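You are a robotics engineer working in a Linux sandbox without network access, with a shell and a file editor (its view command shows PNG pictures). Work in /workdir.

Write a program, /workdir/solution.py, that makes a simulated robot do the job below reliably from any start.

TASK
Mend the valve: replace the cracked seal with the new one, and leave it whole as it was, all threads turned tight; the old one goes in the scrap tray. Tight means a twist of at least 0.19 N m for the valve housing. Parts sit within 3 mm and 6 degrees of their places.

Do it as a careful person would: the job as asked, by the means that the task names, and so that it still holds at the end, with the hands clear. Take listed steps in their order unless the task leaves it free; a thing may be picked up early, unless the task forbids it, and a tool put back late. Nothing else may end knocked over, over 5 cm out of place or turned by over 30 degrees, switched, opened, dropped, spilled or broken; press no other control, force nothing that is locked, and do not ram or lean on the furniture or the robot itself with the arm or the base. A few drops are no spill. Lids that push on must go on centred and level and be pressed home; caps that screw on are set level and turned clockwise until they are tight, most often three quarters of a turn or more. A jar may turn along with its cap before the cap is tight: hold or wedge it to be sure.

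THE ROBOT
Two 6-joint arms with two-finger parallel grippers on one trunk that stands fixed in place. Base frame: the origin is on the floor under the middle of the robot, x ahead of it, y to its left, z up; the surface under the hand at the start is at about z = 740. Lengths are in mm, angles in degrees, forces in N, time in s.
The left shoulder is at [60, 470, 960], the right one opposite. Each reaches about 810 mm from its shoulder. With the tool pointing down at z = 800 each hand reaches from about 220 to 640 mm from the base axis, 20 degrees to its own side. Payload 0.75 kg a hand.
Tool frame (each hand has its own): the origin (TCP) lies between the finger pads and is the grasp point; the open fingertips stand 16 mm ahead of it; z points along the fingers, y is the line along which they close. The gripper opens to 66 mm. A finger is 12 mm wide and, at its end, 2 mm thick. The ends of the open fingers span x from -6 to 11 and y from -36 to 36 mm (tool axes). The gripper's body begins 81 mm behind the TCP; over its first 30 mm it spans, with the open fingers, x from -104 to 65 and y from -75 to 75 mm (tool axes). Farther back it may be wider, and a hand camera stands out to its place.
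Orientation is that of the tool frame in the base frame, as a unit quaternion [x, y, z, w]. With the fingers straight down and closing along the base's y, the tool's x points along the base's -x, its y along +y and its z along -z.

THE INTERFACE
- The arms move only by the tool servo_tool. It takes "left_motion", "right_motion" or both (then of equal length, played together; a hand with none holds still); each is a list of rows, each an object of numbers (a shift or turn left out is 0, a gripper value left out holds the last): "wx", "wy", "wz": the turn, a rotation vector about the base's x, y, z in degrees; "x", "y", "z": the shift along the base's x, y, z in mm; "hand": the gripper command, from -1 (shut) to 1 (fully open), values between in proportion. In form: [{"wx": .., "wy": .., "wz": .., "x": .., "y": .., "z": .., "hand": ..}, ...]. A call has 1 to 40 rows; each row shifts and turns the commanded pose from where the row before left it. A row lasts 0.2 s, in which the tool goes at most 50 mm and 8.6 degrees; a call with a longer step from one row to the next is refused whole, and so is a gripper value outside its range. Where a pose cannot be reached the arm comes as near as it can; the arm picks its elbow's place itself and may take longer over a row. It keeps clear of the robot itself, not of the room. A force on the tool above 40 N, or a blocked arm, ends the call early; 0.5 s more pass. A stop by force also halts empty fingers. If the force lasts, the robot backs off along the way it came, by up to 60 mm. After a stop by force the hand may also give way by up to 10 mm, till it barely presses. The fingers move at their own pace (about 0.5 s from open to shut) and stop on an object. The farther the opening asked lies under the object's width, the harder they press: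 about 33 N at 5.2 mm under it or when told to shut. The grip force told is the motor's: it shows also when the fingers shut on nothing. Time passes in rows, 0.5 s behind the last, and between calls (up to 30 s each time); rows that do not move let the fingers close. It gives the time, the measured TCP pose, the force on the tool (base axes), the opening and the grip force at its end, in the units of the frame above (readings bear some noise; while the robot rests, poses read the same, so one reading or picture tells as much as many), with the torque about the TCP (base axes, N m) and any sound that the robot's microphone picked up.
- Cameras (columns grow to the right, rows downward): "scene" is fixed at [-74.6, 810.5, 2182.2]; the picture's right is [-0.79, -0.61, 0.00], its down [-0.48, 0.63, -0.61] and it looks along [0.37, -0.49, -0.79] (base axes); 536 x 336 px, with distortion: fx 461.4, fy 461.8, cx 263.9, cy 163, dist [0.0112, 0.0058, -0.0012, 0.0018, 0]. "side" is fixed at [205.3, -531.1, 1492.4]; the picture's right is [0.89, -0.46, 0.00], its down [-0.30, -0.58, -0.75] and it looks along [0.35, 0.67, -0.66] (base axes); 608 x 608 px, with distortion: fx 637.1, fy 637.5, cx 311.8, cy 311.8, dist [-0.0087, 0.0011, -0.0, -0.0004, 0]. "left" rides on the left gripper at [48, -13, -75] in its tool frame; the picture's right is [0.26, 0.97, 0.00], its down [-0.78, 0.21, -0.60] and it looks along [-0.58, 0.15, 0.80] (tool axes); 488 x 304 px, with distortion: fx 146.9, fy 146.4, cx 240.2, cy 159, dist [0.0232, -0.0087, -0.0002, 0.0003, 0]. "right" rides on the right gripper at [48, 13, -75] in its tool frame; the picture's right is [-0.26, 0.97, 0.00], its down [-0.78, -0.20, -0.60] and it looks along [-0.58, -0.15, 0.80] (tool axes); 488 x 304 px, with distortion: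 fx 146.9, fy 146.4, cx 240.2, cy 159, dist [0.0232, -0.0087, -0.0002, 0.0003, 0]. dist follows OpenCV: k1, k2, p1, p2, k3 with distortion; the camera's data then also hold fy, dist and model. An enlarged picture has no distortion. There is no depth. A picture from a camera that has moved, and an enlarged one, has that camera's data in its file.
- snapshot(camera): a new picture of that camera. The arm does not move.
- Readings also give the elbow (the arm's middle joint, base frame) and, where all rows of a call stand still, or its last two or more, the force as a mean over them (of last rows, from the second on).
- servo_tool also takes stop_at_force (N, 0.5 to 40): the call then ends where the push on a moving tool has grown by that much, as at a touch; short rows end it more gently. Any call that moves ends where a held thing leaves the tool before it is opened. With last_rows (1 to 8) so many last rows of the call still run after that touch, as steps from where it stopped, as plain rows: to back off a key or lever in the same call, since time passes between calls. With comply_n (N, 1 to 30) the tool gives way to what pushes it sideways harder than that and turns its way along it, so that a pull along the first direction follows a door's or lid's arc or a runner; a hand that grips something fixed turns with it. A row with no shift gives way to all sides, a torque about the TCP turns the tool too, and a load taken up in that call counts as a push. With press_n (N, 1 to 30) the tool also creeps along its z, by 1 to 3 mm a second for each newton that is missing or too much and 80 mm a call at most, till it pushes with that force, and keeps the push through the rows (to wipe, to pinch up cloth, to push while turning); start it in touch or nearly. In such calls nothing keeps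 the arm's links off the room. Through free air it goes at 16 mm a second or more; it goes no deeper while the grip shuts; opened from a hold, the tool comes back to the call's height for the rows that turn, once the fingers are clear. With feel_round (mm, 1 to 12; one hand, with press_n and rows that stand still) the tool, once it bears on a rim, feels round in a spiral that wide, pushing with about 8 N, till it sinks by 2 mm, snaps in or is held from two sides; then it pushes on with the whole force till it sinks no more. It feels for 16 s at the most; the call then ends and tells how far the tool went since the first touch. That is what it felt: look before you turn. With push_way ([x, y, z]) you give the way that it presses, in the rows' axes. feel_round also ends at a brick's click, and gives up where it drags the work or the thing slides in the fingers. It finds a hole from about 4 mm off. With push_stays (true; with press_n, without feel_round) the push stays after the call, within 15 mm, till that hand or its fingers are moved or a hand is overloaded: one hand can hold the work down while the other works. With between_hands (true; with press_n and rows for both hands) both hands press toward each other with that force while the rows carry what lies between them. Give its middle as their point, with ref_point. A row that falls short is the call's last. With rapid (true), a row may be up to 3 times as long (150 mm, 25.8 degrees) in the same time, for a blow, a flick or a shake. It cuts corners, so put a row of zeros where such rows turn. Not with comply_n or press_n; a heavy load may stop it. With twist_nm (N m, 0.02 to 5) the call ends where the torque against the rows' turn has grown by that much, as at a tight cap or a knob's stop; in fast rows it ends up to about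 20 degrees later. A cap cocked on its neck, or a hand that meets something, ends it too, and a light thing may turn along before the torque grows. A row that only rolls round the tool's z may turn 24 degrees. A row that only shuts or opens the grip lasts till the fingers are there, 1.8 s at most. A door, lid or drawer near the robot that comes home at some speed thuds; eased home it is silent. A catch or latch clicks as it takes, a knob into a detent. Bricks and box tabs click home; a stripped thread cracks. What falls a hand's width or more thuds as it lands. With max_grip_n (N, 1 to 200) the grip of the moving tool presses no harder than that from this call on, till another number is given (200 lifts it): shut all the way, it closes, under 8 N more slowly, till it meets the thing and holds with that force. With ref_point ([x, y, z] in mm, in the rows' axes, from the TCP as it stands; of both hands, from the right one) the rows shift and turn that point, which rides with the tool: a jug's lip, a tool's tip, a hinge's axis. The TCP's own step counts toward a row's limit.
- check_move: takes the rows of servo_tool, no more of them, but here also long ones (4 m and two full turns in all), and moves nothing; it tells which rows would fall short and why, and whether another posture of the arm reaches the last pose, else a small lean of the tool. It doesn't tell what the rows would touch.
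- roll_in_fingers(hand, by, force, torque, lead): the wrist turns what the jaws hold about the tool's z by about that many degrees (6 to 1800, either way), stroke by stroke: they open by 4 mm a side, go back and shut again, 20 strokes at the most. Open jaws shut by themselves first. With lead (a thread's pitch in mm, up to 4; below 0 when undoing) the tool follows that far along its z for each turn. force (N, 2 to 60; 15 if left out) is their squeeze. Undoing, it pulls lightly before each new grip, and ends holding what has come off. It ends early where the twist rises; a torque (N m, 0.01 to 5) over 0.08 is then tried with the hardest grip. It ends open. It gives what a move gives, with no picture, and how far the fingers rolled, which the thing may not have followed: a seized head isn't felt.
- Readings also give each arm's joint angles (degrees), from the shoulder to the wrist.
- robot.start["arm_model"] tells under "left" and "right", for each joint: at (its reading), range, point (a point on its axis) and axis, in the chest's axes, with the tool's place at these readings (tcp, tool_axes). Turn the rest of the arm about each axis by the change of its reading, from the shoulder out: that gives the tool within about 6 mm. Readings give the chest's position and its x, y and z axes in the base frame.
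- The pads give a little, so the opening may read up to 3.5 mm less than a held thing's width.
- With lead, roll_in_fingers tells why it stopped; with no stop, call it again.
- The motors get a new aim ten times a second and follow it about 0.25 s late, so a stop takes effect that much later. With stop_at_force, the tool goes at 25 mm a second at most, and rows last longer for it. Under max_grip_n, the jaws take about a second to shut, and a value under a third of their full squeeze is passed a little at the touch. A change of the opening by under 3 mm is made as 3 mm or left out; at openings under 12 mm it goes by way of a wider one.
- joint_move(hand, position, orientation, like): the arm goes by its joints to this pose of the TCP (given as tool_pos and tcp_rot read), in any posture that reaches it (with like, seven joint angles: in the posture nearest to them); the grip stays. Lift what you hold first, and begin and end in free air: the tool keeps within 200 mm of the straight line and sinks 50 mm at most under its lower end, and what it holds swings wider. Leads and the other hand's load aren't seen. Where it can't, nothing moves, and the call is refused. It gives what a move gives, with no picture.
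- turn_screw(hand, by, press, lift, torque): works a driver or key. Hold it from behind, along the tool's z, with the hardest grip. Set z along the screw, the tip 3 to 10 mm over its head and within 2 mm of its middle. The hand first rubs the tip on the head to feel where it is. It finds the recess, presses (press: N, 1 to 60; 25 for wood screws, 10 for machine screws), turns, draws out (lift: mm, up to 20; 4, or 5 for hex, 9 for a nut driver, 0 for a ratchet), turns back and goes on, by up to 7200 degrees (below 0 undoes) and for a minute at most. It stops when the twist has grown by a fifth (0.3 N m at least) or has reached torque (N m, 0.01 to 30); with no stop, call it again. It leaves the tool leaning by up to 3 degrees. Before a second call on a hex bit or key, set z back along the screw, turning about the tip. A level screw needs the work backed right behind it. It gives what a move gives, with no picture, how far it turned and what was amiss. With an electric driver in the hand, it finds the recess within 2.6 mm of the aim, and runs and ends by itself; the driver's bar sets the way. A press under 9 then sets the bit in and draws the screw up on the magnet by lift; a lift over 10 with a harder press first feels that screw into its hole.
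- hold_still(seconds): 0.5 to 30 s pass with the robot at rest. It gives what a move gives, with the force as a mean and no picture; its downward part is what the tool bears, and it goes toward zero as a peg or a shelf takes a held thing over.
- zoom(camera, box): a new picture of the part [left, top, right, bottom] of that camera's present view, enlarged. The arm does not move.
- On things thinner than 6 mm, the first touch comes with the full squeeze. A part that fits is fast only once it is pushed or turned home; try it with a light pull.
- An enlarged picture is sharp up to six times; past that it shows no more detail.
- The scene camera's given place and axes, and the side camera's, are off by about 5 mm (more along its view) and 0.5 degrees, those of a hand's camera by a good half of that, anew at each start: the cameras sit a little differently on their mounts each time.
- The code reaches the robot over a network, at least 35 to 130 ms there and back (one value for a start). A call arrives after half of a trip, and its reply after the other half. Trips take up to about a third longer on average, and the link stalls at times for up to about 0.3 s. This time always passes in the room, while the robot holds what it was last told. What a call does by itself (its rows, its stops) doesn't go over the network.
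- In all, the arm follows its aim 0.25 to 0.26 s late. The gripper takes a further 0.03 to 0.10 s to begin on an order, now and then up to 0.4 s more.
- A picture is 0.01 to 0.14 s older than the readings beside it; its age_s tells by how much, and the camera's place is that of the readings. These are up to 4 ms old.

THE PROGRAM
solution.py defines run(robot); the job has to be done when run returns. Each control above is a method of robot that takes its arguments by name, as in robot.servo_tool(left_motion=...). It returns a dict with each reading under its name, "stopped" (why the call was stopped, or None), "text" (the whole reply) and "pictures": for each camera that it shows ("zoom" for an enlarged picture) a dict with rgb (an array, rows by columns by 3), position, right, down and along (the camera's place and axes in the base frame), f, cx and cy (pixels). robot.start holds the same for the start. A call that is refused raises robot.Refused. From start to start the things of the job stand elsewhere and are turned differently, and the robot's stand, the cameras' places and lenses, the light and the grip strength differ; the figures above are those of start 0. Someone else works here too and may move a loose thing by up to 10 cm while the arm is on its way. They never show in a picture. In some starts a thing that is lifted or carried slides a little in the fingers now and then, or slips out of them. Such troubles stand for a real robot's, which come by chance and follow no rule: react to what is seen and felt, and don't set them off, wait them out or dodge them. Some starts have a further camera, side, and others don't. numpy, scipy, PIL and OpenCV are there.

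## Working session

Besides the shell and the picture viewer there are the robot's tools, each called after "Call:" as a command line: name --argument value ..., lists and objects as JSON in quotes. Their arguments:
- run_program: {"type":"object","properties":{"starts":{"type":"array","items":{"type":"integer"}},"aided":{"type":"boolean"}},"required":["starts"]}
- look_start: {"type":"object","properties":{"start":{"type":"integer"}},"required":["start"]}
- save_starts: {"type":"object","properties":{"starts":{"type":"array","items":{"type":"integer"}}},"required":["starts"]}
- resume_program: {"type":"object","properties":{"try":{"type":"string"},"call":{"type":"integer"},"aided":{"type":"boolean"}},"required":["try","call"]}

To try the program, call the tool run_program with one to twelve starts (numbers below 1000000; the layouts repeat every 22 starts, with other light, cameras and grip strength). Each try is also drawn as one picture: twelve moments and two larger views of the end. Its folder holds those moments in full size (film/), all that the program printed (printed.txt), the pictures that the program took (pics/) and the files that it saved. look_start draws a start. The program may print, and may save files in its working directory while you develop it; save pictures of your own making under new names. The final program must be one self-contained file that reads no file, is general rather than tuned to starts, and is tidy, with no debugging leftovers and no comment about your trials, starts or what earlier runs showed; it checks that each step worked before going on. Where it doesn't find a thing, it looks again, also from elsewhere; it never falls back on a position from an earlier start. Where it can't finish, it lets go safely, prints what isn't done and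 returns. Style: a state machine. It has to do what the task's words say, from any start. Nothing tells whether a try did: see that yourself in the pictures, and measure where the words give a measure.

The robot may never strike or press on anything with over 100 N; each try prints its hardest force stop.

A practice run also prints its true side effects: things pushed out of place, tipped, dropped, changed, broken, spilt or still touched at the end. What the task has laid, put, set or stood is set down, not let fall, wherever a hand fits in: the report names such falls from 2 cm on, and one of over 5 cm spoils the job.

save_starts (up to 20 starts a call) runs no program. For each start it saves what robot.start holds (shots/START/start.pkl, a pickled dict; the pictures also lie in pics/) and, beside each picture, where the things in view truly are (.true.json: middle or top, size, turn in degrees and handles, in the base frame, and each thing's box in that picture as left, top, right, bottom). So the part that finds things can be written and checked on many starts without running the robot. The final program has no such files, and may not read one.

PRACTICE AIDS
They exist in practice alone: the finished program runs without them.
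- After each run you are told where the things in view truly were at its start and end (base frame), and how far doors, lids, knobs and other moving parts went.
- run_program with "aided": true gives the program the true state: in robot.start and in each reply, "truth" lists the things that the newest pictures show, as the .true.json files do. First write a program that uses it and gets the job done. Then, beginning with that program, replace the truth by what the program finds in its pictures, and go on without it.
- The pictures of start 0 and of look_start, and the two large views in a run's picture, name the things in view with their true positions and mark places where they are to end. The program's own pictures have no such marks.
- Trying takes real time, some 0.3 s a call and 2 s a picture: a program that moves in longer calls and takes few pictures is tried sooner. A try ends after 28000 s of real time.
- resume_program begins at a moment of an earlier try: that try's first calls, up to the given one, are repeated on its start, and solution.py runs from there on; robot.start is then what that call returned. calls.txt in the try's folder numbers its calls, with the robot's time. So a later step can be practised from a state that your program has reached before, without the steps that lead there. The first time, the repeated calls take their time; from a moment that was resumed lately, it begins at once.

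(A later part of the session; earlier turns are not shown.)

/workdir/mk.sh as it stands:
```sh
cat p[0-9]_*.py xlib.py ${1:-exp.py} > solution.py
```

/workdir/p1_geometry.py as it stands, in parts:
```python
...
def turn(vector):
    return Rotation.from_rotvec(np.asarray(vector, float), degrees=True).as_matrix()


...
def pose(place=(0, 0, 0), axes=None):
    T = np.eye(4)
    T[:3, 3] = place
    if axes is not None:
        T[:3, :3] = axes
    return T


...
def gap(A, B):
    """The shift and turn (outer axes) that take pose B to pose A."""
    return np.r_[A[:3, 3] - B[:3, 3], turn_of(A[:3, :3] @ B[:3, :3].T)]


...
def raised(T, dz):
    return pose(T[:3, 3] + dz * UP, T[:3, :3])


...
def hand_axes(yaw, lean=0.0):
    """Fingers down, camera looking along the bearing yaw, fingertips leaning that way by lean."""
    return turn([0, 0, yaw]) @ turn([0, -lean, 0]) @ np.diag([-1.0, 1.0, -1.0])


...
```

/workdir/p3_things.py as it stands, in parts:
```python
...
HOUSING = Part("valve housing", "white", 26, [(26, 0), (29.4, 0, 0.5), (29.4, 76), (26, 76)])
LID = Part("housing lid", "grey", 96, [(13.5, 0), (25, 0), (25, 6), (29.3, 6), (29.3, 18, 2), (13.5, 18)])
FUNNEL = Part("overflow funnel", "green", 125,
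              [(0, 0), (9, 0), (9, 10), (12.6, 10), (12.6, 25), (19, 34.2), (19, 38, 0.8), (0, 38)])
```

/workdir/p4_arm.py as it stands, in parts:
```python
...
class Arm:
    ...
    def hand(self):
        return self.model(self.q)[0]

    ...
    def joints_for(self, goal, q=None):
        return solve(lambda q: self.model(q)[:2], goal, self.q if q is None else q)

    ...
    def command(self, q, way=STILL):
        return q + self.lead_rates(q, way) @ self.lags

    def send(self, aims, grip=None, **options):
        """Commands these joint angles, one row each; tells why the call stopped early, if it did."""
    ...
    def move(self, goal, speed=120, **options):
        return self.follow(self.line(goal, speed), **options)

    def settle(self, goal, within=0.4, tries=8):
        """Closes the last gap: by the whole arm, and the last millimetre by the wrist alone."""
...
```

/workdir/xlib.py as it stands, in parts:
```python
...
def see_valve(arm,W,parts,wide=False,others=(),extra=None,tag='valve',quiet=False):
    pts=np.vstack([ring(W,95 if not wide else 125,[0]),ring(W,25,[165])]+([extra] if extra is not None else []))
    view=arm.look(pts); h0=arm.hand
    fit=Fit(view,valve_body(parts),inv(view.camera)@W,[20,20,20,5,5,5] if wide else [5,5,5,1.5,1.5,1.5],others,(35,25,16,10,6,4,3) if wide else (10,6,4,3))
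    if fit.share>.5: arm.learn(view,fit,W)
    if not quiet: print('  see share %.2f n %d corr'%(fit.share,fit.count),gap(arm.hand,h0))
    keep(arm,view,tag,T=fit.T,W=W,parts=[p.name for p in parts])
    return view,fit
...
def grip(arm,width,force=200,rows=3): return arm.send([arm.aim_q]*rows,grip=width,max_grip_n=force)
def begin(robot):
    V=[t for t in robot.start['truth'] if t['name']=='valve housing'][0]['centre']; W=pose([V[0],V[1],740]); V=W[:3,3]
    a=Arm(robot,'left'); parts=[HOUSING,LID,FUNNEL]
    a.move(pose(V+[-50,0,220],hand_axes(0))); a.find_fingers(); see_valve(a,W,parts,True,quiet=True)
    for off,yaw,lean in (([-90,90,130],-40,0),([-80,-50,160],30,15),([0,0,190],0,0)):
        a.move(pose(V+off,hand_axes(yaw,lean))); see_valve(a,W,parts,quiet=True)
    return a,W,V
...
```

View /workdir/pics/a.png

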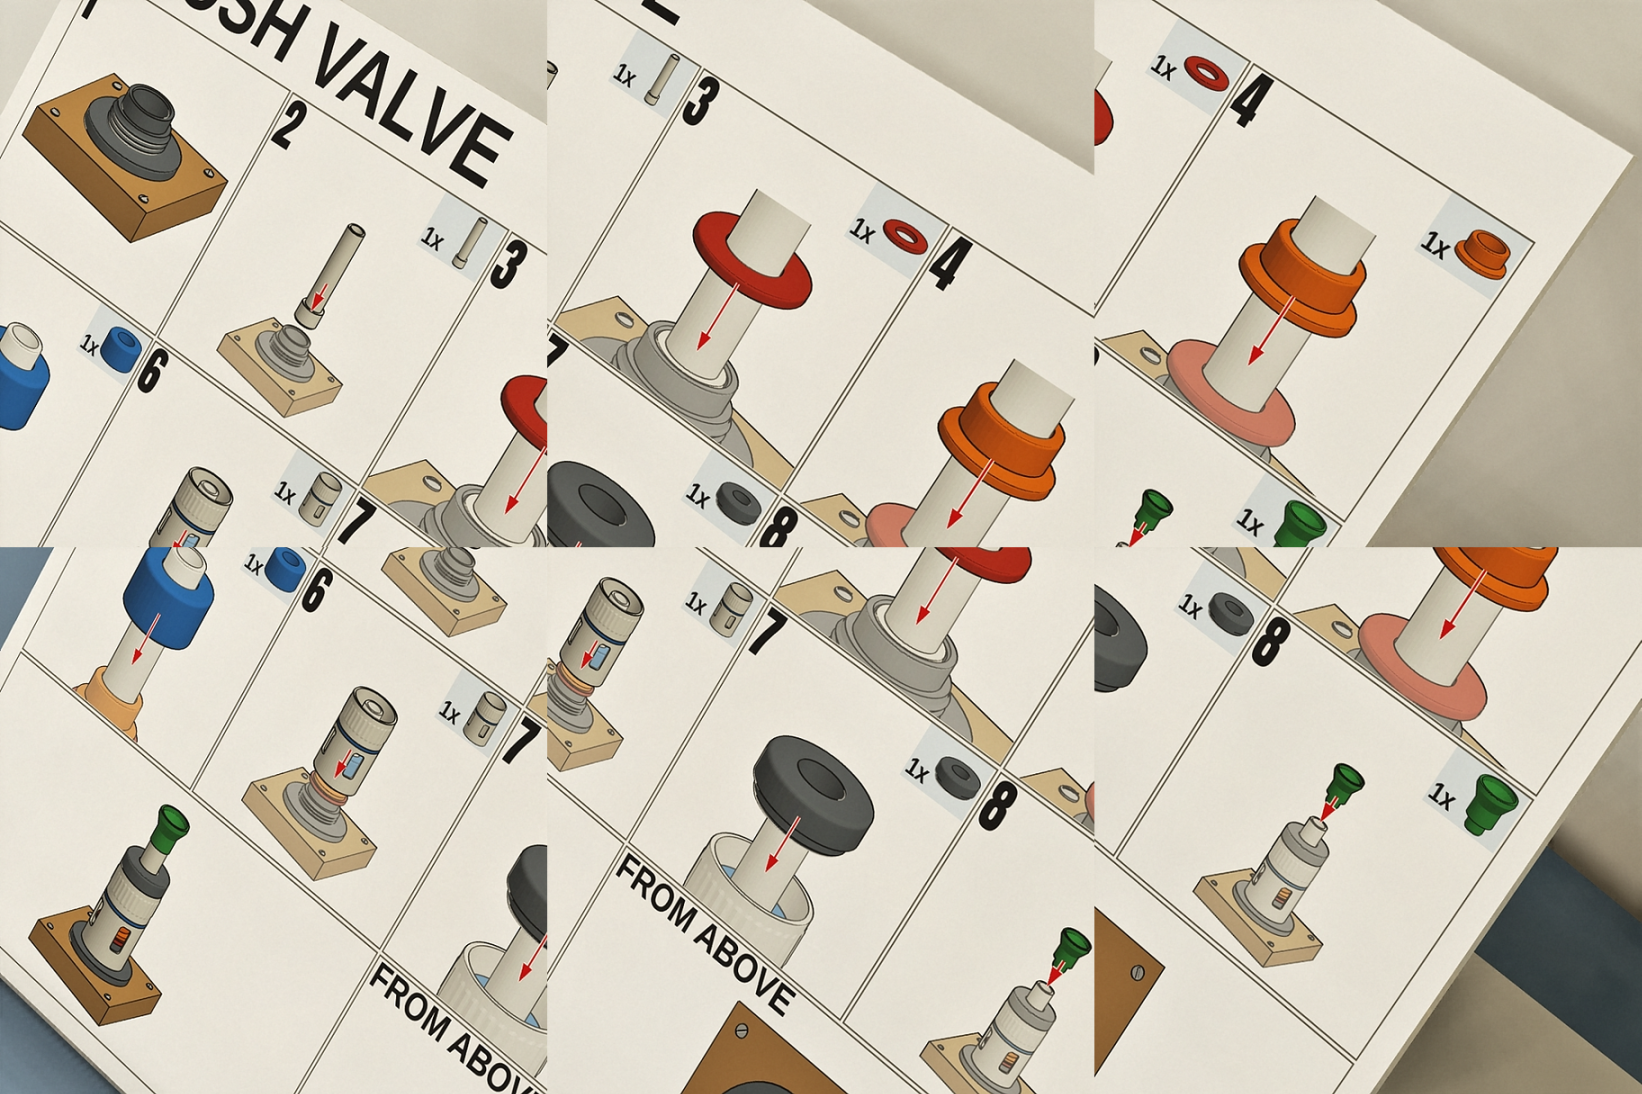

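```bash
cd /workdir && cat >> xlib.py <<'EOF'
def sounds(a): return [l for l in a.reply['text'].split('\n') if l.startswith('heard')]
def zs(a,*names):
    T={t['name']:t for t in a.robot.snapshot(camera=a.side)['truth']}
    return [(n.split()[-1],T[n]['centre'][2],T[n]['tilt']) for n in names if n in T]
EOF
cat > exp.py <<'EOF'
def run(robot):
    a,W,V=begin(robot)
    at=lambda off,yaw=0: pose(V+off,hand_axes(yaw))
    a.settle(at([0,0,175])); see_valve(a,W,[HOUSING,LID,FUNNEL],quiet=True); a.settle(at([0,0,175]))
    a.move(at([0,0,150]),30); grip(a,0,30)
    q=a.q; out=[]
    for z in range(152,215,2):
        qn=a.joints_for(at([0,0,z]),q); a.send([a.command(qn,np.sign(qn-q))]*3); q=qn
        out.append((z,round(a.hand[2,3]-740,1),a.reply['left_mean force'][2] if 'left_mean force' in a.reply else a.reply['left_wrist_force'][2]))
        if sounds(a): break
    print([tuple(float(v) for v in o) for o in out[-9:]],sounds(a)); print(zs(a,'overflow funnel','valve piston','housing lid'))
EOF
sh mk.sh
```

```text
(no output)
```

Call:
run_program --starts '[1,2,3,4,6,23]' --aided true

```text
start 1: the program ran to its end; ended at 31 s after 20 calls; force stops 0; side effects: fv funnel is still touched; picture: runs/012_start1/film.png
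truly, at the start (base frame, mm): valve piston middle [520.0, 310.0, 822.0], turned -90.0 degrees; new seal middle [532.0, 38.0, 762.0], turned -80.0 degrees; valve housing middle [520.0, 310.0, 804.0], turned -90.0 degrees; housing lid middle [520.0, 310.0, 845.0], turned -90.0 degrees; overflow funnel middle [520.0, 310.0, 884.0], turned -90.0 degrees; cracked seal middle [520.0, 310.0, 789.0], turned -90.0 degrees; scrap top [520.0, -180.0, 744.0], turned -90.0 degrees; seal stand middle [532.0, 38.0, 753.0], turned -80.0 degrees; scrap tray middle [520.0, -180.0, 752.0], turned -90.0 degrees
truly, at the end (base frame, mm): valve piston middle [521.0, 311.0, 822.0], turned -90.0 degrees; new seal middle [532.0, 38.0, 762.0], turned -80.0 degrees; valve housing middle [520.0, 310.0, 804.0], turned -90.0 degrees; housing lid middle [520.0, 310.0, 845.0], turned -90.0 degrees; overflow funnel middle [519.0, 309.0, 894.0], turned -90.0 degrees; cracked seal middle [521.0, 311.0, 789.0], turned -90.0 degrees; scrap top [520.0, -180.0, 744.0], turned -90.0 degrees; seal stand middle [532.0, 38.0, 753.0], turned -80.0 degrees; leaflet middle [760.0, 78.0, 873.0], turned -92.0 degrees; scrap tray middle [520.0, -180.0, 752.0], turned -90.0 degrees
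[(152.0, 149.9, -2.37), (154.0, 151.0, -6.34), (156.0, 151.9, -8.59), (158.0, 152.7, -12.53), (160.0, 157.2, -8.51)] ['heard: pop']
[('funnel', 894.0, 0), ('piston', 822.0, 0), ('lid', 845.0, 0)]

start 2: the program ran to its end; ended at 33 s after 22 calls; force stops 0; side effects: fv funnel is still touched; picture: runs/012_start2/film.png
truly, at the start (base frame, mm): valve piston middle [470.0, 210.0, 822.0], turned -90.0 degrees; new seal middle [435.0, -18.0, 762.0], turned -57.0 degrees; valve housing middle [470.0, 210.0, 804.0], turned -90.0 degrees; housing lid middle [470.0, 210.0, 845.0], turned -90.0 degrees; overflow funnel middle [470.0, 210.0, 884.0], turned -90.0 degrees; scrap top [470.0, -280.0, 744.0], turned -90.0 degrees; seal stand middle [435.0, -18.0, 753.0], turned -57.0 degrees; scrap tray middle [470.0, -280.0, 752.0], turned -90.0 degrees; leaflet middle [675.0, 166.0, 873.0], turned -77.0 degrees
truly, at the end (base frame, mm): valve piston middle [469.0, 210.0, 822.0], turned -90.0 degrees; new seal middle [435.0, -18.0, 762.0], turned -57.0 degrees; valve housing middle [470.0, 210.0, 804.0], turned -90.0 degrees; housing lid middle [470.0, 210.0, 845.0], turned -90.0 degrees; overflow funnel middle [470.0, 210.0, 897.0], turned -90.0 degrees; scrap top [470.0, -280.0, 744.0], turned -90.0 degrees; leaflet middle [675.0, 166.0, 873.0], turned -77.0 degrees; seal stand middle [435.0, -18.0, 753.0], turned -57.0 degrees; scrap tray middle [470.0, -280.0, 752.0], turned -90.0 degrees
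[(152.0, 149.9, -2.23), (154.0, 150.8, -8.55), (156.0, 152.9, -9.02), (158.0, 153.7, -11.04), (160.0, 153.9, -15.52), (162.0, 160.1, -8.23)] ['heard: pop']
[('funnel', 896.0, 0), ('piston', 822.0, 0), ('lid', 845.0, 0)]

start 3: the program ran to its end; ended at 31 s after 19 calls; force stops 0; side effects: fv funnel is still touched; picture: runs/012_start3/film.png
truly, at the start (base frame, mm): valve piston middle [520.0, 310.0, 822.0], turned -90.0 degrees; new seal middle [368.0, 131.0, 762.0], turned -86.0 degrees; backing collar middle [520.0, 310.0, 799.0], turned -90.0 degrees; valve housing middle [520.0, 310.0, 804.0], turned -90.0 degrees; housing lid middle [520.0, 310.0, 845.0], turned -90.0 degrees; overflow funnel middle [520.0, 310.0, 884.0], turned -90.0 degrees; cracked seal middle [520.0, 310.0, 789.0], turned -90.0 degrees; scrap top [520.0, -180.0, 744.0], turned -90.0 degrees; seal stand middle [368.0, 131.0, 753.0], turned -86.0 degrees; scrap tray middle [520.0, -180.0, 752.0], turned -90.0 degrees
truly, at the end (base frame, mm): valve piston middle [519.0, 310.0, 822.0], turned -91.0 degrees; new seal middle [368.0, 131.0, 762.0], turned -86.0 degrees; backing collar middle [519.0, 310.0, 799.0], turned -91.0 degrees; valve housing middle [520.0, 310.0, 804.0], turned -90.0 degrees; housing lid middle [520.0, 310.0, 845.0], turned -90.0 degrees; overflow funnel middle [519.0, 309.0, 892.0], turned -91.0 degrees; cracked seal middle [519.0, 310.0, 789.0], turned -91.0 degrees; scrap top [520.0, -180.0, 744.0], turned -90.0 degrees; seal stand middle [368.0, 131.0, 753.0], turned -86.0 degrees; leaflet middle [758.0, 148.0, 873.0], turned -97.0 degrees; scrap tray middle [520.0, -180.0, 752.0], turned -90.0 degrees
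[(152.0, 151.5, -8.12), (154.0, 152.0, -7.23), (156.0, 152.8, -10.48), (158.0, 155.4, -8.36)] ['heard: pop']
[('funnel', 892.0, 1), ('piston', 822.0, 1), ('lid', 845.0, 0)]

start 4: the program ran to its end; ended at 41 s after 28 calls; force stops 0; side effects: fv funnel is still touched; picture: runs/012_start4/film.png
truly, at the start (base frame, mm): valve piston middle [520.0, 310.0, 822.0], turned -90.0 degrees; new seal middle [493.0, 149.0, 762.0], turned -58.0 degrees; valve housing middle [520.0, 310.0, 804.0], turned -90.0 degrees; housing lid middle [520.0, 310.0, 845.0], turned -90.0 degrees; overflow funnel middle [520.0, 310.0, 884.0], turned -90.0 degrees; cracked seal middle [520.0, 310.0, 789.0], turned -90.0 degrees; scrap top [520.0, -180.0, 744.0], turned -90.0 degrees; seal stand middle [493.0, 149.0, 753.0], turned -58.0 degrees; scrap tray middle [520.0, -180.0, 752.0], turned -90.0 degrees
truly, at the end (base frame, mm): valve piston middle [520.0, 310.0, 822.0], turned -90.0 degrees; new seal middle [493.0, 149.0, 762.0], turned -58.0 degrees; valve housing middle [520.0, 310.0, 804.0], turned -90.0 degrees; housing lid middle [520.0, 310.0, 845.0], turned -90.0 degrees; overflow funnel middle [520.0, 310.0, 895.0], turned -90.0 degrees; cracked seal middle [520.0, 309.0, 789.0], turned -90.0 degrees; scrap top [520.0, -180.0, 744.0], turned -90.0 degrees; leaflet middle [718.0, 254.0, 873.0], turned -102.0 degrees; seal stand middle [493.0, 149.0, 753.0], turned -58.0 degrees; scrap tray middle [520.0, -180.0, 752.0], turned -90.0 degrees
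[(152.0, 150.6, -0.24), (154.0, 151.2, -6.27), (156.0, 152.2, -8.32), (158.0, 153.0, -8.93), (160.0, 154.1, -9.13), (162.0, 156.0, -12.52), (164.0, 156.3, -13.56), (166.0, 161.2, -8.36)] ['heard: pop']
[('funnel', 895.0, 1), ('piston', 822.0, 0), ('lid', 845.0, 0)]

start 6: the program ran to its end; ended at 35 s after 23 calls; force stops 0; side effects: fv funnel is still touched; picture: runs/012_start6/film.png
truly, at the start (base frame, mm): valve piston middle [470.0, 310.0, 822.0], turned -90.0 degrees; new seal middle [427.0, 78.0, 762.0], turned -80.0 degrees; backing collar middle [470.0, 310.0, 799.0], turned -90.0 degrees; valve housing middle [470.0, 310.0, 804.0], turned -90.0 degrees; housing lid middle [470.0, 310.0, 845.0], turned -90.0 degrees; overflow funnel middle [470.0, 310.0, 884.0], turned -90.0 degrees; cracked seal middle [470.0, 310.0, 789.0], turned -90.0 degrees; scrap top [470.0, -180.0, 744.0], turned -90.0 degrees; seal stand middle [427.0, 78.0, 753.0], turned -80.0 degrees; scrap tray middle [470.0, -180.0, 752.0], turned -90.0 degrees
truly, at the end (base frame, mm): valve piston middle [469.0, 310.0, 822.0], turned -89.0 degrees; new seal middle [427.0, 78.0, 762.0], turned -80.0 degrees; backing collar middle [469.0, 311.0, 799.0], turned -89.0 degrees; valve housing middle [470.0, 310.0, 804.0], turned -90.0 degrees; housing lid middle [470.0, 310.0, 845.0], turned -90.0 degrees; overflow funnel middle [469.0, 309.0, 894.0], turned -89.0 degrees; cracked seal middle [469.0, 311.0, 789.0], turned -89.0 degrees; scrap top [470.0, -180.0, 744.0], turned -90.0 degrees; seal stand middle [427.0, 78.0, 753.0], turned -80.0 degrees; leaflet middle [705.0, 100.0, 873.0], turned -89.0 degrees; scrap tray middle [470.0, -180.0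, 752.0], turned -90.0 degrees
[(152.0, 150.7, -6.39), (154.0, 151.5, -7.99), (156.0, 152.7, -8.4), (158.0, 154.0, -8.85), (160.0, 155.5, -9.1), (162.0, 155.8, -10.96), (164.0, 160.5, -7.89)] ['heard: pop']
[('funnel', 894.0, 1), ('piston', 822.0, 1), ('lid', 845.0, 0)]

start 23: the program ran to its end; ended at 34 s after 21 calls; force stops 0; side effects: fv funnel is still touched; picture: runs/012_start23/film.png
truly, at the start (base frame, mm): valve piston middle [520.0, 310.0, 822.0], turned -90.0 degrees; new seal middle [532.0, 38.0, 762.0], turned -80.0 degrees; valve housing middle [520.0, 310.0, 804.0], turned -90.0 degrees; housing lid middle [520.0, 310.0, 845.0], turned -90.0 degrees; overflow funnel middle [520.0, 310.0, 884.0], turned -90.0 degrees; cracked seal middle [520.0, 310.0, 789.0], turned -90.0 degrees; scrap top [520.0, -180.0, 744.0], turned -90.0 degrees; seal stand middle [532.0, 38.0, 753.0], turned -80.0 degrees; scrap tray middle [520.0, -180.0, 752.0], turned -90.0 degrees
truly, at the end (base frame, mm): valve piston middle [519.0, 311.0, 822.0], turned -90.0 degrees; new seal middle [532.0, 38.0, 762.0], turned -80.0 degrees; valve housing middle [520.0, 310.0, 804.0], turned -90.0 degrees; housing lid middle [520.0, 310.0, 845.0], turned -90.0 degrees; overflow funnel middle [519.0, 309.0, 893.0], turned -90.0 degrees; cracked seal middle [520.0, 311.0, 789.0], turned -90.0 degrees; scrap top [520.0, -180.0, 744.0], turned -90.0 degrees; seal stand middle [532.0, 38.0, 753.0], turned -80.0 degrees; leaflet middle [760.0, 78.0, 873.0], turned -92.0 degrees; scrap tray middle [520.0, -180.0, 752.0], turned -90.0 degrees
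[(152.0, 151.0, -7.02), (154.0, 152.1, -10.1), (156.0, 155.4, -9.46)] ['heard: pop']
[('funnel', 893.0, 1), ('piston', 822.0, 1), ('lid', 845.0, 0)]
```

```bash
cd /workdir && cat > exp.py <<'EOF'
def run(robot):
    a,W,V=begin(robot)
    at=lambda off,yaw=0: pose(V+off,hand_axes(yaw))
    a.settle(at([0,0,175])); see_valve(a,W,[HOUSING,LID,FUNNEL],quiet=True); a.settle(at([0,0,175]))
    a.move(at([0,0,150]),30); grip(a,0,15)
    q=a.q; out=[]
    for z in range(152,215,2):
        qn=a.joints_for(at([0,0,z]),q); a.send([a.command(qn,np.sign(qn-q))]*3); q=qn
        s=sounds(a); T={t['name']:t['centre'] for t in robot.snapshot(camera='left')['truth'] if 'centre' in t}
        print(z,round(a.hand[2,3]-740,1),a.reply['left_mean force'][2],a.width,[int(T[n][2]-z0) if n in T else None for n,z0 in (('overflow funnel',884),('valve piston',822),('housing lid',845))],s or '',end=' | ')
        if s: break
EOF
sh mk.sh
```

```text
(no output)
```

Call:
run_program --starts '[1,2,4,45]' --aided true

```text
start 1: the program crashed; ended at 50 s after 50 calls; force stops 0; side effects: none; picture: runs/013_start1/film.png
truly, at the start (base frame, mm): valve piston middle [520.0, 310.0, 822.0], turned -90.0 degrees; new seal middle [532.0, 38.0, 762.0], turned -80.0 degrees; valve housing middle [520.0, 310.0, 804.0], turned -90.0 degrees; housing lid middle [520.0, 310.0, 845.0], turned -90.0 degrees; overflow funnel middle [520.0, 310.0, 884.0], turned -90.0 degrees; cracked seal middle [520.0, 310.0, 789.0], turned -90.0 degrees; scrap top [520.0, -180.0, 744.0], turned -90.0 degrees; seal stand middle [532.0, 38.0, 753.0], turned -80.0 degrees; scrap tray middle [520.0, -180.0, 752.0], turned -90.0 degrees
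truly, at the end (base frame, mm): valve piston middle [520.0, 310.0, 822.0], turned -91.0 degrees; new seal middle [532.0, 38.0, 762.0], turned -80.0 degrees; valve housing middle [520.0, 310.0, 804.0], turned -90.0 degrees; housing lid middle [520.0, 310.0, 845.0], turned -90.0 degrees; overflow funnel middle [519.0, 311.0, 884.0], turned -91.0 degrees; cracked seal middle [520.0, 310.0, 789.0], turned -91.0 degrees; scrap top [520.0, -180.0, 744.0], turned -90.0 degrees; seal stand middle [532.0, 38.0, 753.0], turned -80.0 degrees; leaflet middle [760.0, 78.0, 873.0], turned -92.0 degrees; scrap tray middle [520.0, -180.0, 752.0], turned -90.0 degrees
152 152.0 -1.3 37.1 [0, 0, 0]  | 154 153.1 -7.88 37.1 [1, 1, 0]  | 156 153.5 -8.09 37.1 [2, 2, 0]  | 158 155.0 -8.09 37.1 [3, 3, 0]  | 160 156.5 -8.77 37.1 [5, 5, 0]  | 162 157.5 -13.44 37.1 [6, 5, 0]  | 164 157.8 -14.87 37.1 [6, 6, 0]  | 166 158.3 -16.64 37.1 [6, 6, 0]  | 168 158.7 -17.52 37.1 [6, 6, 0]  | 170 159.1 -18.25 37.3 [6, 6, 0]  | 172 160.3 -18.96 37.3 [6, 6, 0]  | 174 162.6 -19.02 37.3 [6, 6, 0]  | 176 163.5 -19.18 37.3 [6, 6, 0]  | 178 164.2 -19.06 37.3 [6, 6, 0]  | 180 165.7 -19.26 37.3 [6, 6, 0]  | 182 179.6 -12.39 3.0 [0, 0, 0]  | Traceback (most recent call last):
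  File "<frozen runpy>", line 203, in _run_module_as_main
  File "<frozen runpy>", line 88, in _run_code
  File "solution.py", line 653, in run
    print(z,round(a.hand[2,3]-740,1),a.reply['left_mean force'][2],a.width,[int(T[n][2]-z0) if n in T else None for n,z0 in (('overflow funnel',884),('valve piston',822),('housing lid',845))],s or '',end=' | ')
                                     ~~~~~~~^^^^^^^^^^^^^^^^^^^
KeyError: 'left_mean force'

start 2: the program ran to its end; ended at 46 s after 35 calls; force stops 0; side effects: fv funnel is still touched; picture: runs/013_start2/film.png
truly, at the start (base frame, mm): valve piston middle [470.0, 210.0, 822.0], turned -90.0 degrees; new seal middle [435.0, -18.0, 762.0], turned -57.0 degrees; valve housing middle [470.0, 210.0, 804.0], turned -90.0 degrees; housing lid middle [470.0, 210.0, 845.0], turned -90.0 degrees; overflow funnel middle [470.0, 210.0, 884.0], turned -90.0 degrees; scrap top [470.0, -280.0, 744.0], turned -90.0 degrees; seal stand middle [435.0, -18.0, 753.0], turned -57.0 degrees; scrap tray middle [470.0, -280.0, 752.0], turned -90.0 degrees; leaflet middle [675.0, 166.0, 873.0], turned -77.0 degrees
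truly, at the end (base frame, mm): valve piston middle [469.0, 210.0, 830.0], turned -90.0 degrees; new seal middle [435.0, -18.0, 762.0], turned -57.0 degrees; valve housing middle [470.0, 210.0, 804.0], turned -90.0 degrees; housing lid middle [470.0, 210.0, 848.0], turned -90.0 degrees; overflow funnel middle [469.0, 210.0, 892.0], turned -90.0 degrees; scrap top [470.0, -280.0, 744.0], turned -90.0 degrees; leaflet middle [675.0, 166.0, 873.0], turned -77.0 degrees; seal stand middle [435.0, -18.0, 753.0], turned -57.0 degrees; scrap tray middle [470.0, -280.0, 752.0], turned -90.0 degrees
152 151.9 -6.54 37.0 [2, 2, 0]  | 154 153.6 -7.79 37.0 [4, 4, 0]  | 156 154.3 -7.54 37.0 [4, 4, 0]  | 158 155.4 -12.58 37.0 [6, 5, 0]  | 160 155.5 -13.71 37.0 [6, 5, 0]  | 162 158.1 -11.6 37.0 [8, 8, 3] ['heard: pop'] |

start 4: the program ran to its end; ended at 44 s after 42 calls; force stops 0; side effects: fv funnel is still touched; picture: runs/013_start4/film.png
truly, at the start (base frame, mm): valve piston middle [520.0, 310.0, 822.0], turned -90.0 degrees; new seal middle [493.0, 149.0, 762.0], turned -58.0 degrees; valve housing middle [520.0, 310.0, 804.0], turned -90.0 degrees; housing lid middle [520.0, 310.0, 845.0], turned -90.0 degrees; overflow funnel middle [520.0, 310.0, 884.0], turned -90.0 degrees; cracked seal middle [520.0, 310.0, 789.0], turned -90.0 degrees; scrap top [520.0, -180.0, 744.0], turned -90.0 degrees; seal stand middle [493.0, 149.0, 753.0], turned -58.0 degrees; scrap tray middle [520.0, -180.0, 752.0], turned -90.0 degrees
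truly, at the end (base frame, mm): valve piston middle [519.0, 310.0, 822.0], turned -91.0 degrees; new seal middle [493.0, 149.0, 762.0], turned -58.0 degrees; valve housing middle [520.0, 310.0, 804.0], turned -90.0 degrees; housing lid middle [520.0, 310.0, 845.0], turned -90.0 degrees; overflow funnel middle [520.0, 309.0, 899.0], turned -90.0 degrees; cracked seal middle [519.0, 310.0, 789.0], turned -91.0 degrees; scrap top [520.0, -180.0, 744.0], turned -90.0 degrees; leaflet middle [718.0, 254.0, 873.0], turned -102.0 degrees; seal stand middle [493.0, 149.0, 753.0], turned -58.0 degrees; scrap tray middle [520.0, -180.0, 752.0], turned -90.0 degrees
152 151.0 -6.88 37.1 [1, 1, 0]  | 154 152.7 -8.03 37.1 [2, 2, 0]  | 156 154.0 -8.59 37.1 [4, 4, 0]  | 158 155.3 -8.31 37.1 [5, 5, 0]  | 160 156.1 -13.21 37.1 [6, 6, 0]  | 162 156.5 -16.34 37.1 [6, 6, 0]  | 164 157.3 -17.78 37.1 [6, 6, 0]  | 166 158.9 -17.9 37.1 [6, 6, 0]  | 168 159.9 -17.88 37.3 [6, 6, 0]  | 170 160.4 -17.46 37.3 [6, 6, 0]  | 172 162.2 -18.5 37.3 [6, 6, 0]  | 174 163.3 -18.62 37.3 [6, 6, 0]  | 176 172.2 -10.07 37.2 [15, 0, 0] ['heard: pop'] |

start 45: the program ran to its end; ended at 45 s after 36 calls; force stops 0; side effects: fv funnel is still touched; picture: runs/013_start45/film.png
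truly, at the start (base frame, mm): valve piston middle [520.0, 310.0, 822.0], turned -90.0 degrees; new seal middle [532.0, 38.0, 762.0], turned -80.0 degrees; valve housing middle [520.0, 310.0, 804.0], turned -90.0 degrees; housing lid middle [520.0, 310.0, 845.0], turned -90.0 degrees; overflow funnel middle [520.0, 310.0, 884.0], turned -90.0 degrees; scrap top [520.0, -180.0, 744.0], turned -90.0 degrees; seal stand middle [532.0, 38.0, 753.0], turned -80.0 degrees; scrap tray middle [520.0, -180.0, 752.0], turned -90.0 degrees
truly, at the end (base frame, mm): valve piston middle [520.0, 310.0, 832.0], turned -90.0 degrees; new seal middle [532.0, 38.0, 762.0], turned -80.0 degrees; valve housing middle [520.0, 310.0, 804.0], turned -90.0 degrees; housing lid middle [520.0, 310.0, 850.0], turned -92.0 degrees; overflow funnel middle [518.0, 310.0, 894.0], turned -90.0 degrees; scrap top [520.0, -180.0, 744.0], turned -90.0 degrees; seal stand middle [532.0, 38.0, 753.0], turned -80.0 degrees; leaflet middle [760.0, 78.0, 873.0], turned -92.0 degrees; scrap tray middle [520.0, -180.0, 752.0], turned -90.0 degrees
152 150.3 -5.64 37.2 [0, 0, 0]  | 154 151.0 -7.9 37.2 [1, 1, 0]  | 156 152.3 -9.2 37.2 [2, 2, 0]  | 158 153.7 -9.35 37.2 [4, 4, 0]  | 160 155.3 -11.18 37.2 [5, 5, 0]  | 162 155.7 -13.85 37.2 [5, 5, 0]  | 164 160.1 -9.8 37.2 [10, 10, 5] ['heard: pop'] |
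```

```bash
cd /workdir && cat >> xlib.py <<'EOF'
def rise(a,names=(('overflow funnel',884),('valve piston',822),('housing lid',845))):
    T={t['name']:t for t in a.robot.snapshot(camera=a.side)['truth'] if 'centre' in t}
    return ' '.join('%d/%d'%(T[n]['centre'][2]-z0,T[n]['tilt']) if n in T else '-' for n,z0 in names)
def about(T,point,w): return pose(point)@pose(axes=turn(w))@pose(-np.asarray(point,float))@T
def lead(a,G,q,rows=3):
    qn=a.joints_for(G,q); a.send([a.command(qn,np.sign(qn-q)*(abs(qn-q)>.03))]*rows); return qn
def F(a): return np.array(a.reply.get(a.side+'_mean force',a.reply[a.side+'_wrist_force']))
def M(a): return np.array(a.reply[a.side+'_moment'])
EOF
cat > exp.py <<'EOF'
def run(robot):
    a,W,V=begin(robot)
    at=lambda off,yaw=0: pose(V+off,hand_axes(yaw))
    a.settle(at([0,0,175])); see_valve(a,W,[HOUSING,LID,FUNNEL],quiet=True); a.settle(at([0,0,175]))
    a.move(at([0,0,150]),30); grip(a,0,30); print('grip',rise(a),a.width)
    q=a.q; H=a.hand
    for w in (1,2,3,4,5,6,8,10,12):
        q=lead(a,about(H,V+[0,0,135],[w,0,0]),q); s=sounds(a)
        print(w,gap(a.hand,H)[[1,2,3]].round(1),F(a).round(0),M(a)[0],rise(a),s or '')
        if s: break
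EOF
sh mk.sh
```

```text
(no output)
```

Call:
run_program --starts '[1,2,45]' --aided true

```text
start 1: the program ran to its end; ended at 37 s after 34 calls; force stops 0; side effects: fv funnel is still touched; picture: runs/014_start1/film.png
truly, at the start (base frame, mm): valve piston middle [520.0, 310.0, 822.0], turned -90.0 degrees; new seal middle [532.0, 38.0, 762.0], turned -80.0 degrees; valve housing middle [520.0, 310.0, 804.0], turned -90.0 degrees; housing lid middle [520.0, 310.0, 845.0], turned -90.0 degrees; overflow funnel middle [520.0, 310.0, 884.0], turned -90.0 degrees; cracked seal middle [520.0, 310.0, 789.0], turned -90.0 degrees; scrap top [520.0, -180.0, 744.0], turned -90.0 degrees; seal stand middle [532.0, 38.0, 753.0], turned -80.0 degrees; scrap tray middle [520.0, -180.0, 752.0], turned -90.0 degrees
truly, at the end (base frame, mm): valve piston middle [520.0, 310.0, 823.0], turned -90.0 degrees; new seal middle [532.0, 38.0, 762.0], turned -80.0 degrees; valve housing middle [520.0, 310.0, 804.0], turned -90.0 degrees; housing lid middle [520.0, 310.0, 845.0], turned -90.0 degrees; overflow funnel middle [520.0, 307.0, 885.0], turned -90.0 degrees; cracked seal middle [520.0, 311.0, 790.0], turned -90.0 degrees; scrap top [520.0, -180.0, 744.0], turned -90.0 degrees; seal stand middle [532.0, 38.0, 753.0], turned -80.0 degrees; leaflet middle [760.0, 78.0, 873.0], turned -92.0 degrees; scrap tray middle [520.0, -180.0, 752.0], turned -90.0 degrees
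grip 0/0 0/0 0/0 36.6
1 [-0.4  0.1  0.7] [-18.   7.  -0.] -0.3 0/1 0/1 0/0 
2 [-2.2  0.5  1.8] [-18.   7.   0.] -0.54 1/2 1/2 0/0 
3 [-2.3  0.5  2.6] [-18.   7.  -0.] -0.7 1/2 1/2 0/0 
4 [-2.2  0.3  3.4] [-19.   8.  -0.] -0.71 1/2 1/2 0/0 
5 [-0.2 -0.4  5.3] [-18.   8.   0.] -0.19 1/1 0/1 0/0 
6 [-0.7 -0.7  5.8] [-19.   8.  -1.] -0.24 1/2 1/2 0/0 
8 [-0.9 -1.   8.1] [-20.  10.   0.] -0.56 1/2 1/2 0/0 
10 [-0.6 -1.3  9.8] [-18.  10.   0.] -0.7 1/2 1/2 0/0 
12 [ 0.  -1.9 12.1] [-17.  10.   0.] -0.55 1/2 1/2 0/0

start 2: the program ran to its end; ended at 43 s after 38 calls; force stops 0; side effects: fv funnel is still touched; picture: runs/014_start2/film.png
truly, at the start (base frame, mm): valve piston middle [470.0, 210.0, 822.0], turned -90.0 degrees; new seal middle [435.0, -18.0, 762.0], turned -57.0 degrees; valve housing middle [470.0, 210.0, 804.0], turned -90.0 degrees; housing lid middle [470.0, 210.0, 845.0], turned -90.0 degrees; overflow funnel middle [470.0, 210.0, 884.0], turned -90.0 degrees; scrap top [470.0, -280.0, 744.0], turned -90.0 degrees; seal stand middle [435.0, -18.0, 753.0], turned -57.0 degrees; scrap tray middle [470.0, -280.0, 752.0], turned -90.0 degrees; leaflet middle [675.0, 166.0, 873.0], turned -77.0 degrees
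truly, at the end (base frame, mm): valve piston middle [470.0, 210.0, 823.0], turned -90.0 degrees; new seal middle [435.0, -18.0, 762.0], turned -57.0 degrees; valve housing middle [470.0, 210.0, 804.0], turned -90.0 degrees; housing lid middle [470.0, 210.0, 845.0], turned -90.0 degrees; overflow funnel middle [470.0, 208.0, 885.0], turned -90.0 degrees; scrap top [470.0, -280.0, 744.0], turned -90.0 degrees; leaflet middle [675.0, 166.0, 873.0], turned -77.0 degrees; seal stand middle [435.0, -18.0, 753.0], turned -57.0 degrees; scrap tray middle [470.0, -280.0, 752.0], turned -90.0 degrees
grip 0/0 0/0 0/0 36.7
1 [-0.2  0.   0.9] [-15.  10.   0.] -0.36 0/0 0/0 0/0 
2 [-1.8  0.2  1.6] [-16.  10.  -0.] -0.44 0/1 0/1 0/0 
3 [-3.2  0.5  2.5] [-16.  10.  -0.] -0.8 1/2 1/2 0/0 
4 [-3.2  0.4  3.4] [-15.  10.  -0.] -0.78 1/2 1/2 0/0 
5 [-1.1 -0.6  5.2] [-16.  11.  -0.] -0.34 1/1 0/1 0/0 
6 [-1.9 -0.5  5.8] [-16.  12.   0.] -0.35 1/2 1/2 0/0 
8 [-1.4 -1.1  8. ] [-17.  13.  -0.] -0.45 1/2 1/2 0/0 
10 [-1.1 -1.6 10.1] [-17.  14.  -0.] -0.33 1/2 1/2 0/0 
12 [-0.7 -1.9 12.1] [-16.  15.  -0.] -0.43 1/2 1/2 0/0

start 45: the program ran to its end; ended at 39 s after 36 calls; force stops 0; side effects: fv funnel is still touched; picture: runs/014_start45/film.png
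truly, at the start (base frame, mm): valve piston middle [520.0, 310.0, 822.0], turned -90.0 degrees; new seal middle [532.0, 38.0, 762.0], turned -80.0 degrees; valve housing middle [520.0, 310.0, 804.0], turned -90.0 degrees; housing lid middle [520.0, 310.0, 845.0], turned -90.0 degrees; overflow funnel middle [520.0, 310.0, 884.0], turned -90.0 degrees; scrap top [520.0, -180.0, 744.0], turned -90.0 degrees; seal stand middle [532.0, 38.0, 753.0], turned -80.0 degrees; scrap tray middle [520.0, -180.0, 752.0], turned -90.0 degrees
truly, at the end (base frame, mm): valve piston middle [520.0, 310.0, 823.0], turned -90.0 degrees; new seal middle [532.0, 38.0, 762.0], turned -80.0 degrees; valve housing middle [520.0, 310.0, 804.0], turned -90.0 degrees; housing lid middle [520.0, 310.0, 845.0], turned -90.0 degrees; overflow funnel middle [520.0, 308.0, 885.0], turned -90.0 degrees; scrap top [520.0, -180.0, 744.0], turned -90.0 degrees; seal stand middle [532.0, 38.0, 753.0], turned -80.0 degrees; leaflet middle [760.0, 78.0, 873.0], turned -92.0 degrees; scrap tray middle [520.0, -180.0, 752.0], turned -90.0 degrees
grip 0/0 0/0 0/0 36.7
1 [-0.5  0.2  0.8] [-16.   6.   0.] -0.35 0/1 0/1 0/0 
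2 [-2.4  0.4  1.6] [-18.   7.  -0.] -0.35 1/2 1/2 0/0 
3 [-0.8 -0.5  3.1] [-18.   8.   0.] -0.18 0/1 0/1 0/0 
4 [-1.5 -0.   4. ] [-19.   7.  -0.] -0.29 1/2 1/2 0/0 
5 [-2.1 -0.2  4.8] [-18.   8.   1.] -0.52 1/2 1/2 0/0 
6 [-2.1 -0.3  5.5] [-16.   8.   0.] -0.65 1/2 1/2 0/0 
8 [-1.6 -0.5  7.9] [-17.  10.  -0.] -0.74 1/2 1/2 0/0 
10 [-1.2 -0.6  9.8] [-19.  11.  -0.] -0.75 1/2 1/2 0/0 
12 [-0.5 -0.8 12. ] [-20.  12.   0.] -0.67 1/2 1/2 0/0
```

```bash
cd /workdir && cat > exp.py <<'EOF'
def run(robot):
    a,W,V=begin(robot)
    at=lambda off,yaw=0: pose(V+off,hand_axes(yaw))
    a.settle(at([0,0,175])); see_valve(a,W,[HOUSING,LID,FUNNEL],quiet=True); a.settle(at([0,0,175]))
    a.move(at([0,0,148]),30); grip(a,0,200); print('grip',rise(a),a.width,a.reply['left_finger_force'])
    q=a.q; H=a.hand; out=[]
    for z in np.arange(1,40,1.0):
        q=lead(a,raised(about(H,V+[0,0,135],[COCK,0,0]),z),q,2); s=sounds(a)
        out.append('%d %.1f F%.0f M%.2f %s %s'%(z,gap(a.hand,H)[2],F(a)[2],M(a)[0],rise(a),s or ''))
        if s: break
    print('\n'.join(out[2::2][:-2]+out[-4:]))
COCK=0
EOF
sh mk.sh
```

```text
(no output)
```

Call:
run_program --starts '[1,2,45]' --aided true

```text
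start 1: the program ran to its end; ended at 43 s after 41 calls; force stops 0; side effects: fv funnel is still touched; picture: runs/015_start1/film.png
truly, at the start (base frame, mm): valve piston middle [520.0, 310.0, 822.0], turned -90.0 degrees; new seal middle [532.0, 38.0, 762.0], turned -80.0 degrees; valve housing middle [520.0, 310.0, 804.0], turned -90.0 degrees; housing lid middle [520.0, 310.0, 845.0], turned -90.0 degrees; overflow funnel middle [520.0, 310.0, 884.0], turned -90.0 degrees; cracked seal middle [520.0, 310.0, 789.0], turned -90.0 degrees; scrap top [520.0, -180.0, 744.0], turned -90.0 degrees; seal stand middle [532.0, 38.0, 753.0], turned -80.0 degrees; scrap tray middle [520.0, -180.0, 752.0], turned -90.0 degrees
truly, at the end (base frame, mm): valve piston middle [519.0, 310.0, 822.0], turned -89.0 degrees; new seal middle [532.0, 38.0, 762.0], turned -80.0 degrees; valve housing middle [520.0, 310.0, 804.0], turned -90.0 degrees; housing lid middle [520.0, 310.0, 845.0], turned -90.0 degrees; overflow funnel middle [520.0, 310.0, 890.0], turned -90.0 degrees; cracked seal middle [519.0, 310.0, 789.0], turned -89.0 degrees; scrap top [520.0, -180.0, 744.0], turned -90.0 degrees; seal stand middle [532.0, 38.0, 753.0], turned -80.0 degrees; leaflet middle [760.0, 78.0, 873.0], turned -92.0 degrees; scrap tray middle [520.0, -180.0, 752.0], turned -90.0 degrees
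grip 0/0 0/0 0/0 35.2 29.0
3 3.8 F-7 M-0.04 4/0 4/0 0/0 
5 4.6 F-3 M0.03 5/0 5/0 0/0 
7 5.2 F-8 M-0.14 5/0 5/0 0/0 
8 5.3 F-12 M-0.17 6/0 5/0 0/0 
9 5.4 F-14 M-0.16 6/0 5/0 0/0 
10 6.4 F-8 M-0.13 6/0 0/0 0/0 ['heard: pop']

start 2: the program ran to its end; ended at 43 s after 39 calls; force stops 0; side effects: fv funnel is still touched; picture: runs/015_start2/film.png
truly, at the start (base frame, mm): valve piston middle [470.0, 210.0, 822.0], turned -90.0 degrees; new seal middle [435.0, -18.0, 762.0], turned -57.0 degrees; valve housing middle [470.0, 210.0, 804.0], turned -90.0 degrees; housing lid middle [470.0, 210.0, 845.0], turned -90.0 degrees; overflow funnel middle [470.0, 210.0, 884.0], turned -90.0 degrees; scrap top [470.0, -280.0, 744.0], turned -90.0 degrees; seal stand middle [435.0, -18.0, 753.0], turned -57.0 degrees; scrap tray middle [470.0, -280.0, 752.0], turned -90.0 degrees; leaflet middle [675.0, 166.0, 873.0], turned -77.0 degrees
truly, at the end (base frame, mm): valve piston middle [471.0, 210.0, 822.0], turned -90.0 degrees; new seal middle [435.0, -18.0, 762.0], turned -57.0 degrees; valve housing middle [470.0, 210.0, 804.0], turned -90.0 degrees; housing lid middle [470.0, 210.0, 845.0], turned -90.0 degrees; overflow funnel middle [470.0, 211.0, 890.0], turned -90.0 degrees; scrap top [470.0, -280.0, 744.0], turned -90.0 degrees; leaflet middle [675.0, 166.0, 873.0], turned -77.0 degrees; seal stand middle [435.0, -18.0, 753.0], turned -57.0 degrees; scrap tray middle [470.0, -280.0, 752.0], turned -90.0 degrees
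grip 1/0 0/0 0/0 35.4 33.0
3 3.1 F-7 M-0.30 3/0 3/0 0/0 
5 4.6 F-6 M-0.32 5/0 5/0 0/0 
6 5.0 F-11 M-0.23 5/0 5/0 0/0 
7 5.1 F-12 M-0.30 6/0 5/0 0/0 
8 5.1 F-13 M-0.33 6/0 5/0 0/0 
9 5.8 F-8 M-0.31 6/0 0/0 0/0 ['heard: pop']

start 45: the program ran to its end; ended at 36 s after 33 calls; force stops 0; side effects: fv funnel is still touched; picture: runs/015_start45/film.png
truly, at the start (base frame, mm): valve piston middle [520.0, 310.0, 822.0], turned -90.0 degrees; new seal middle [532.0, 38.0, 762.0], turned -80.0 degrees; valve housing middle [520.0, 310.0, 804.0], turned -90.0 degrees; housing lid middle [520.0, 310.0, 845.0], turned -90.0 degrees; overflow funnel middle [520.0, 310.0, 884.0], turned -90.0 degrees; scrap top [520.0, -180.0, 744.0], turned -90.0 degrees; seal stand middle [532.0, 38.0, 753.0], turned -80.0 degrees; scrap tray middle [520.0, -180.0, 752.0], turned -90.0 degrees
truly, at the end (base frame, mm): valve piston middle [520.0, 310.0, 822.0], turned -90.0 degrees; new seal middle [532.0, 38.0, 762.0], turned -80.0 degrees; valve housing middle [520.0, 310.0, 804.0], turned -90.0 degrees; housing lid middle [520.0, 310.0, 845.0], turned -90.0 degrees; overflow funnel middle [520.0, 311.0, 891.0], turned -90.0 degrees; scrap top [520.0, -180.0, 744.0], turned -90.0 degrees; seal stand middle [532.0, 38.0, 753.0], turned -80.0 degrees; leaflet middle [760.0, 78.0, 873.0], turned -92.0 degrees; scrap tray middle [520.0, -180.0, 752.0], turned -90.0 degrees
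grip 0/1 0/1 0/0 35.9 32.9
3 3.6 F-8 M-0.06 4/1 4/1 0/0 
5 5.0 F-10 M-0.07 5/1 5/1 0/0 
6 5.3 F-11 M0.02 6/1 5/0 0/0 
7 5.4 F-14 M-0.01 6/1 6/1 0/0 
8 6.3 F-8 M-0.07 7/1 0/0 0/0 ['heard: pop']
```

```bash
cd /workdir && sed -i 's/COCK=0/COCK=3/' exp.py && sh mk.sh
```

```text
(no output)
```

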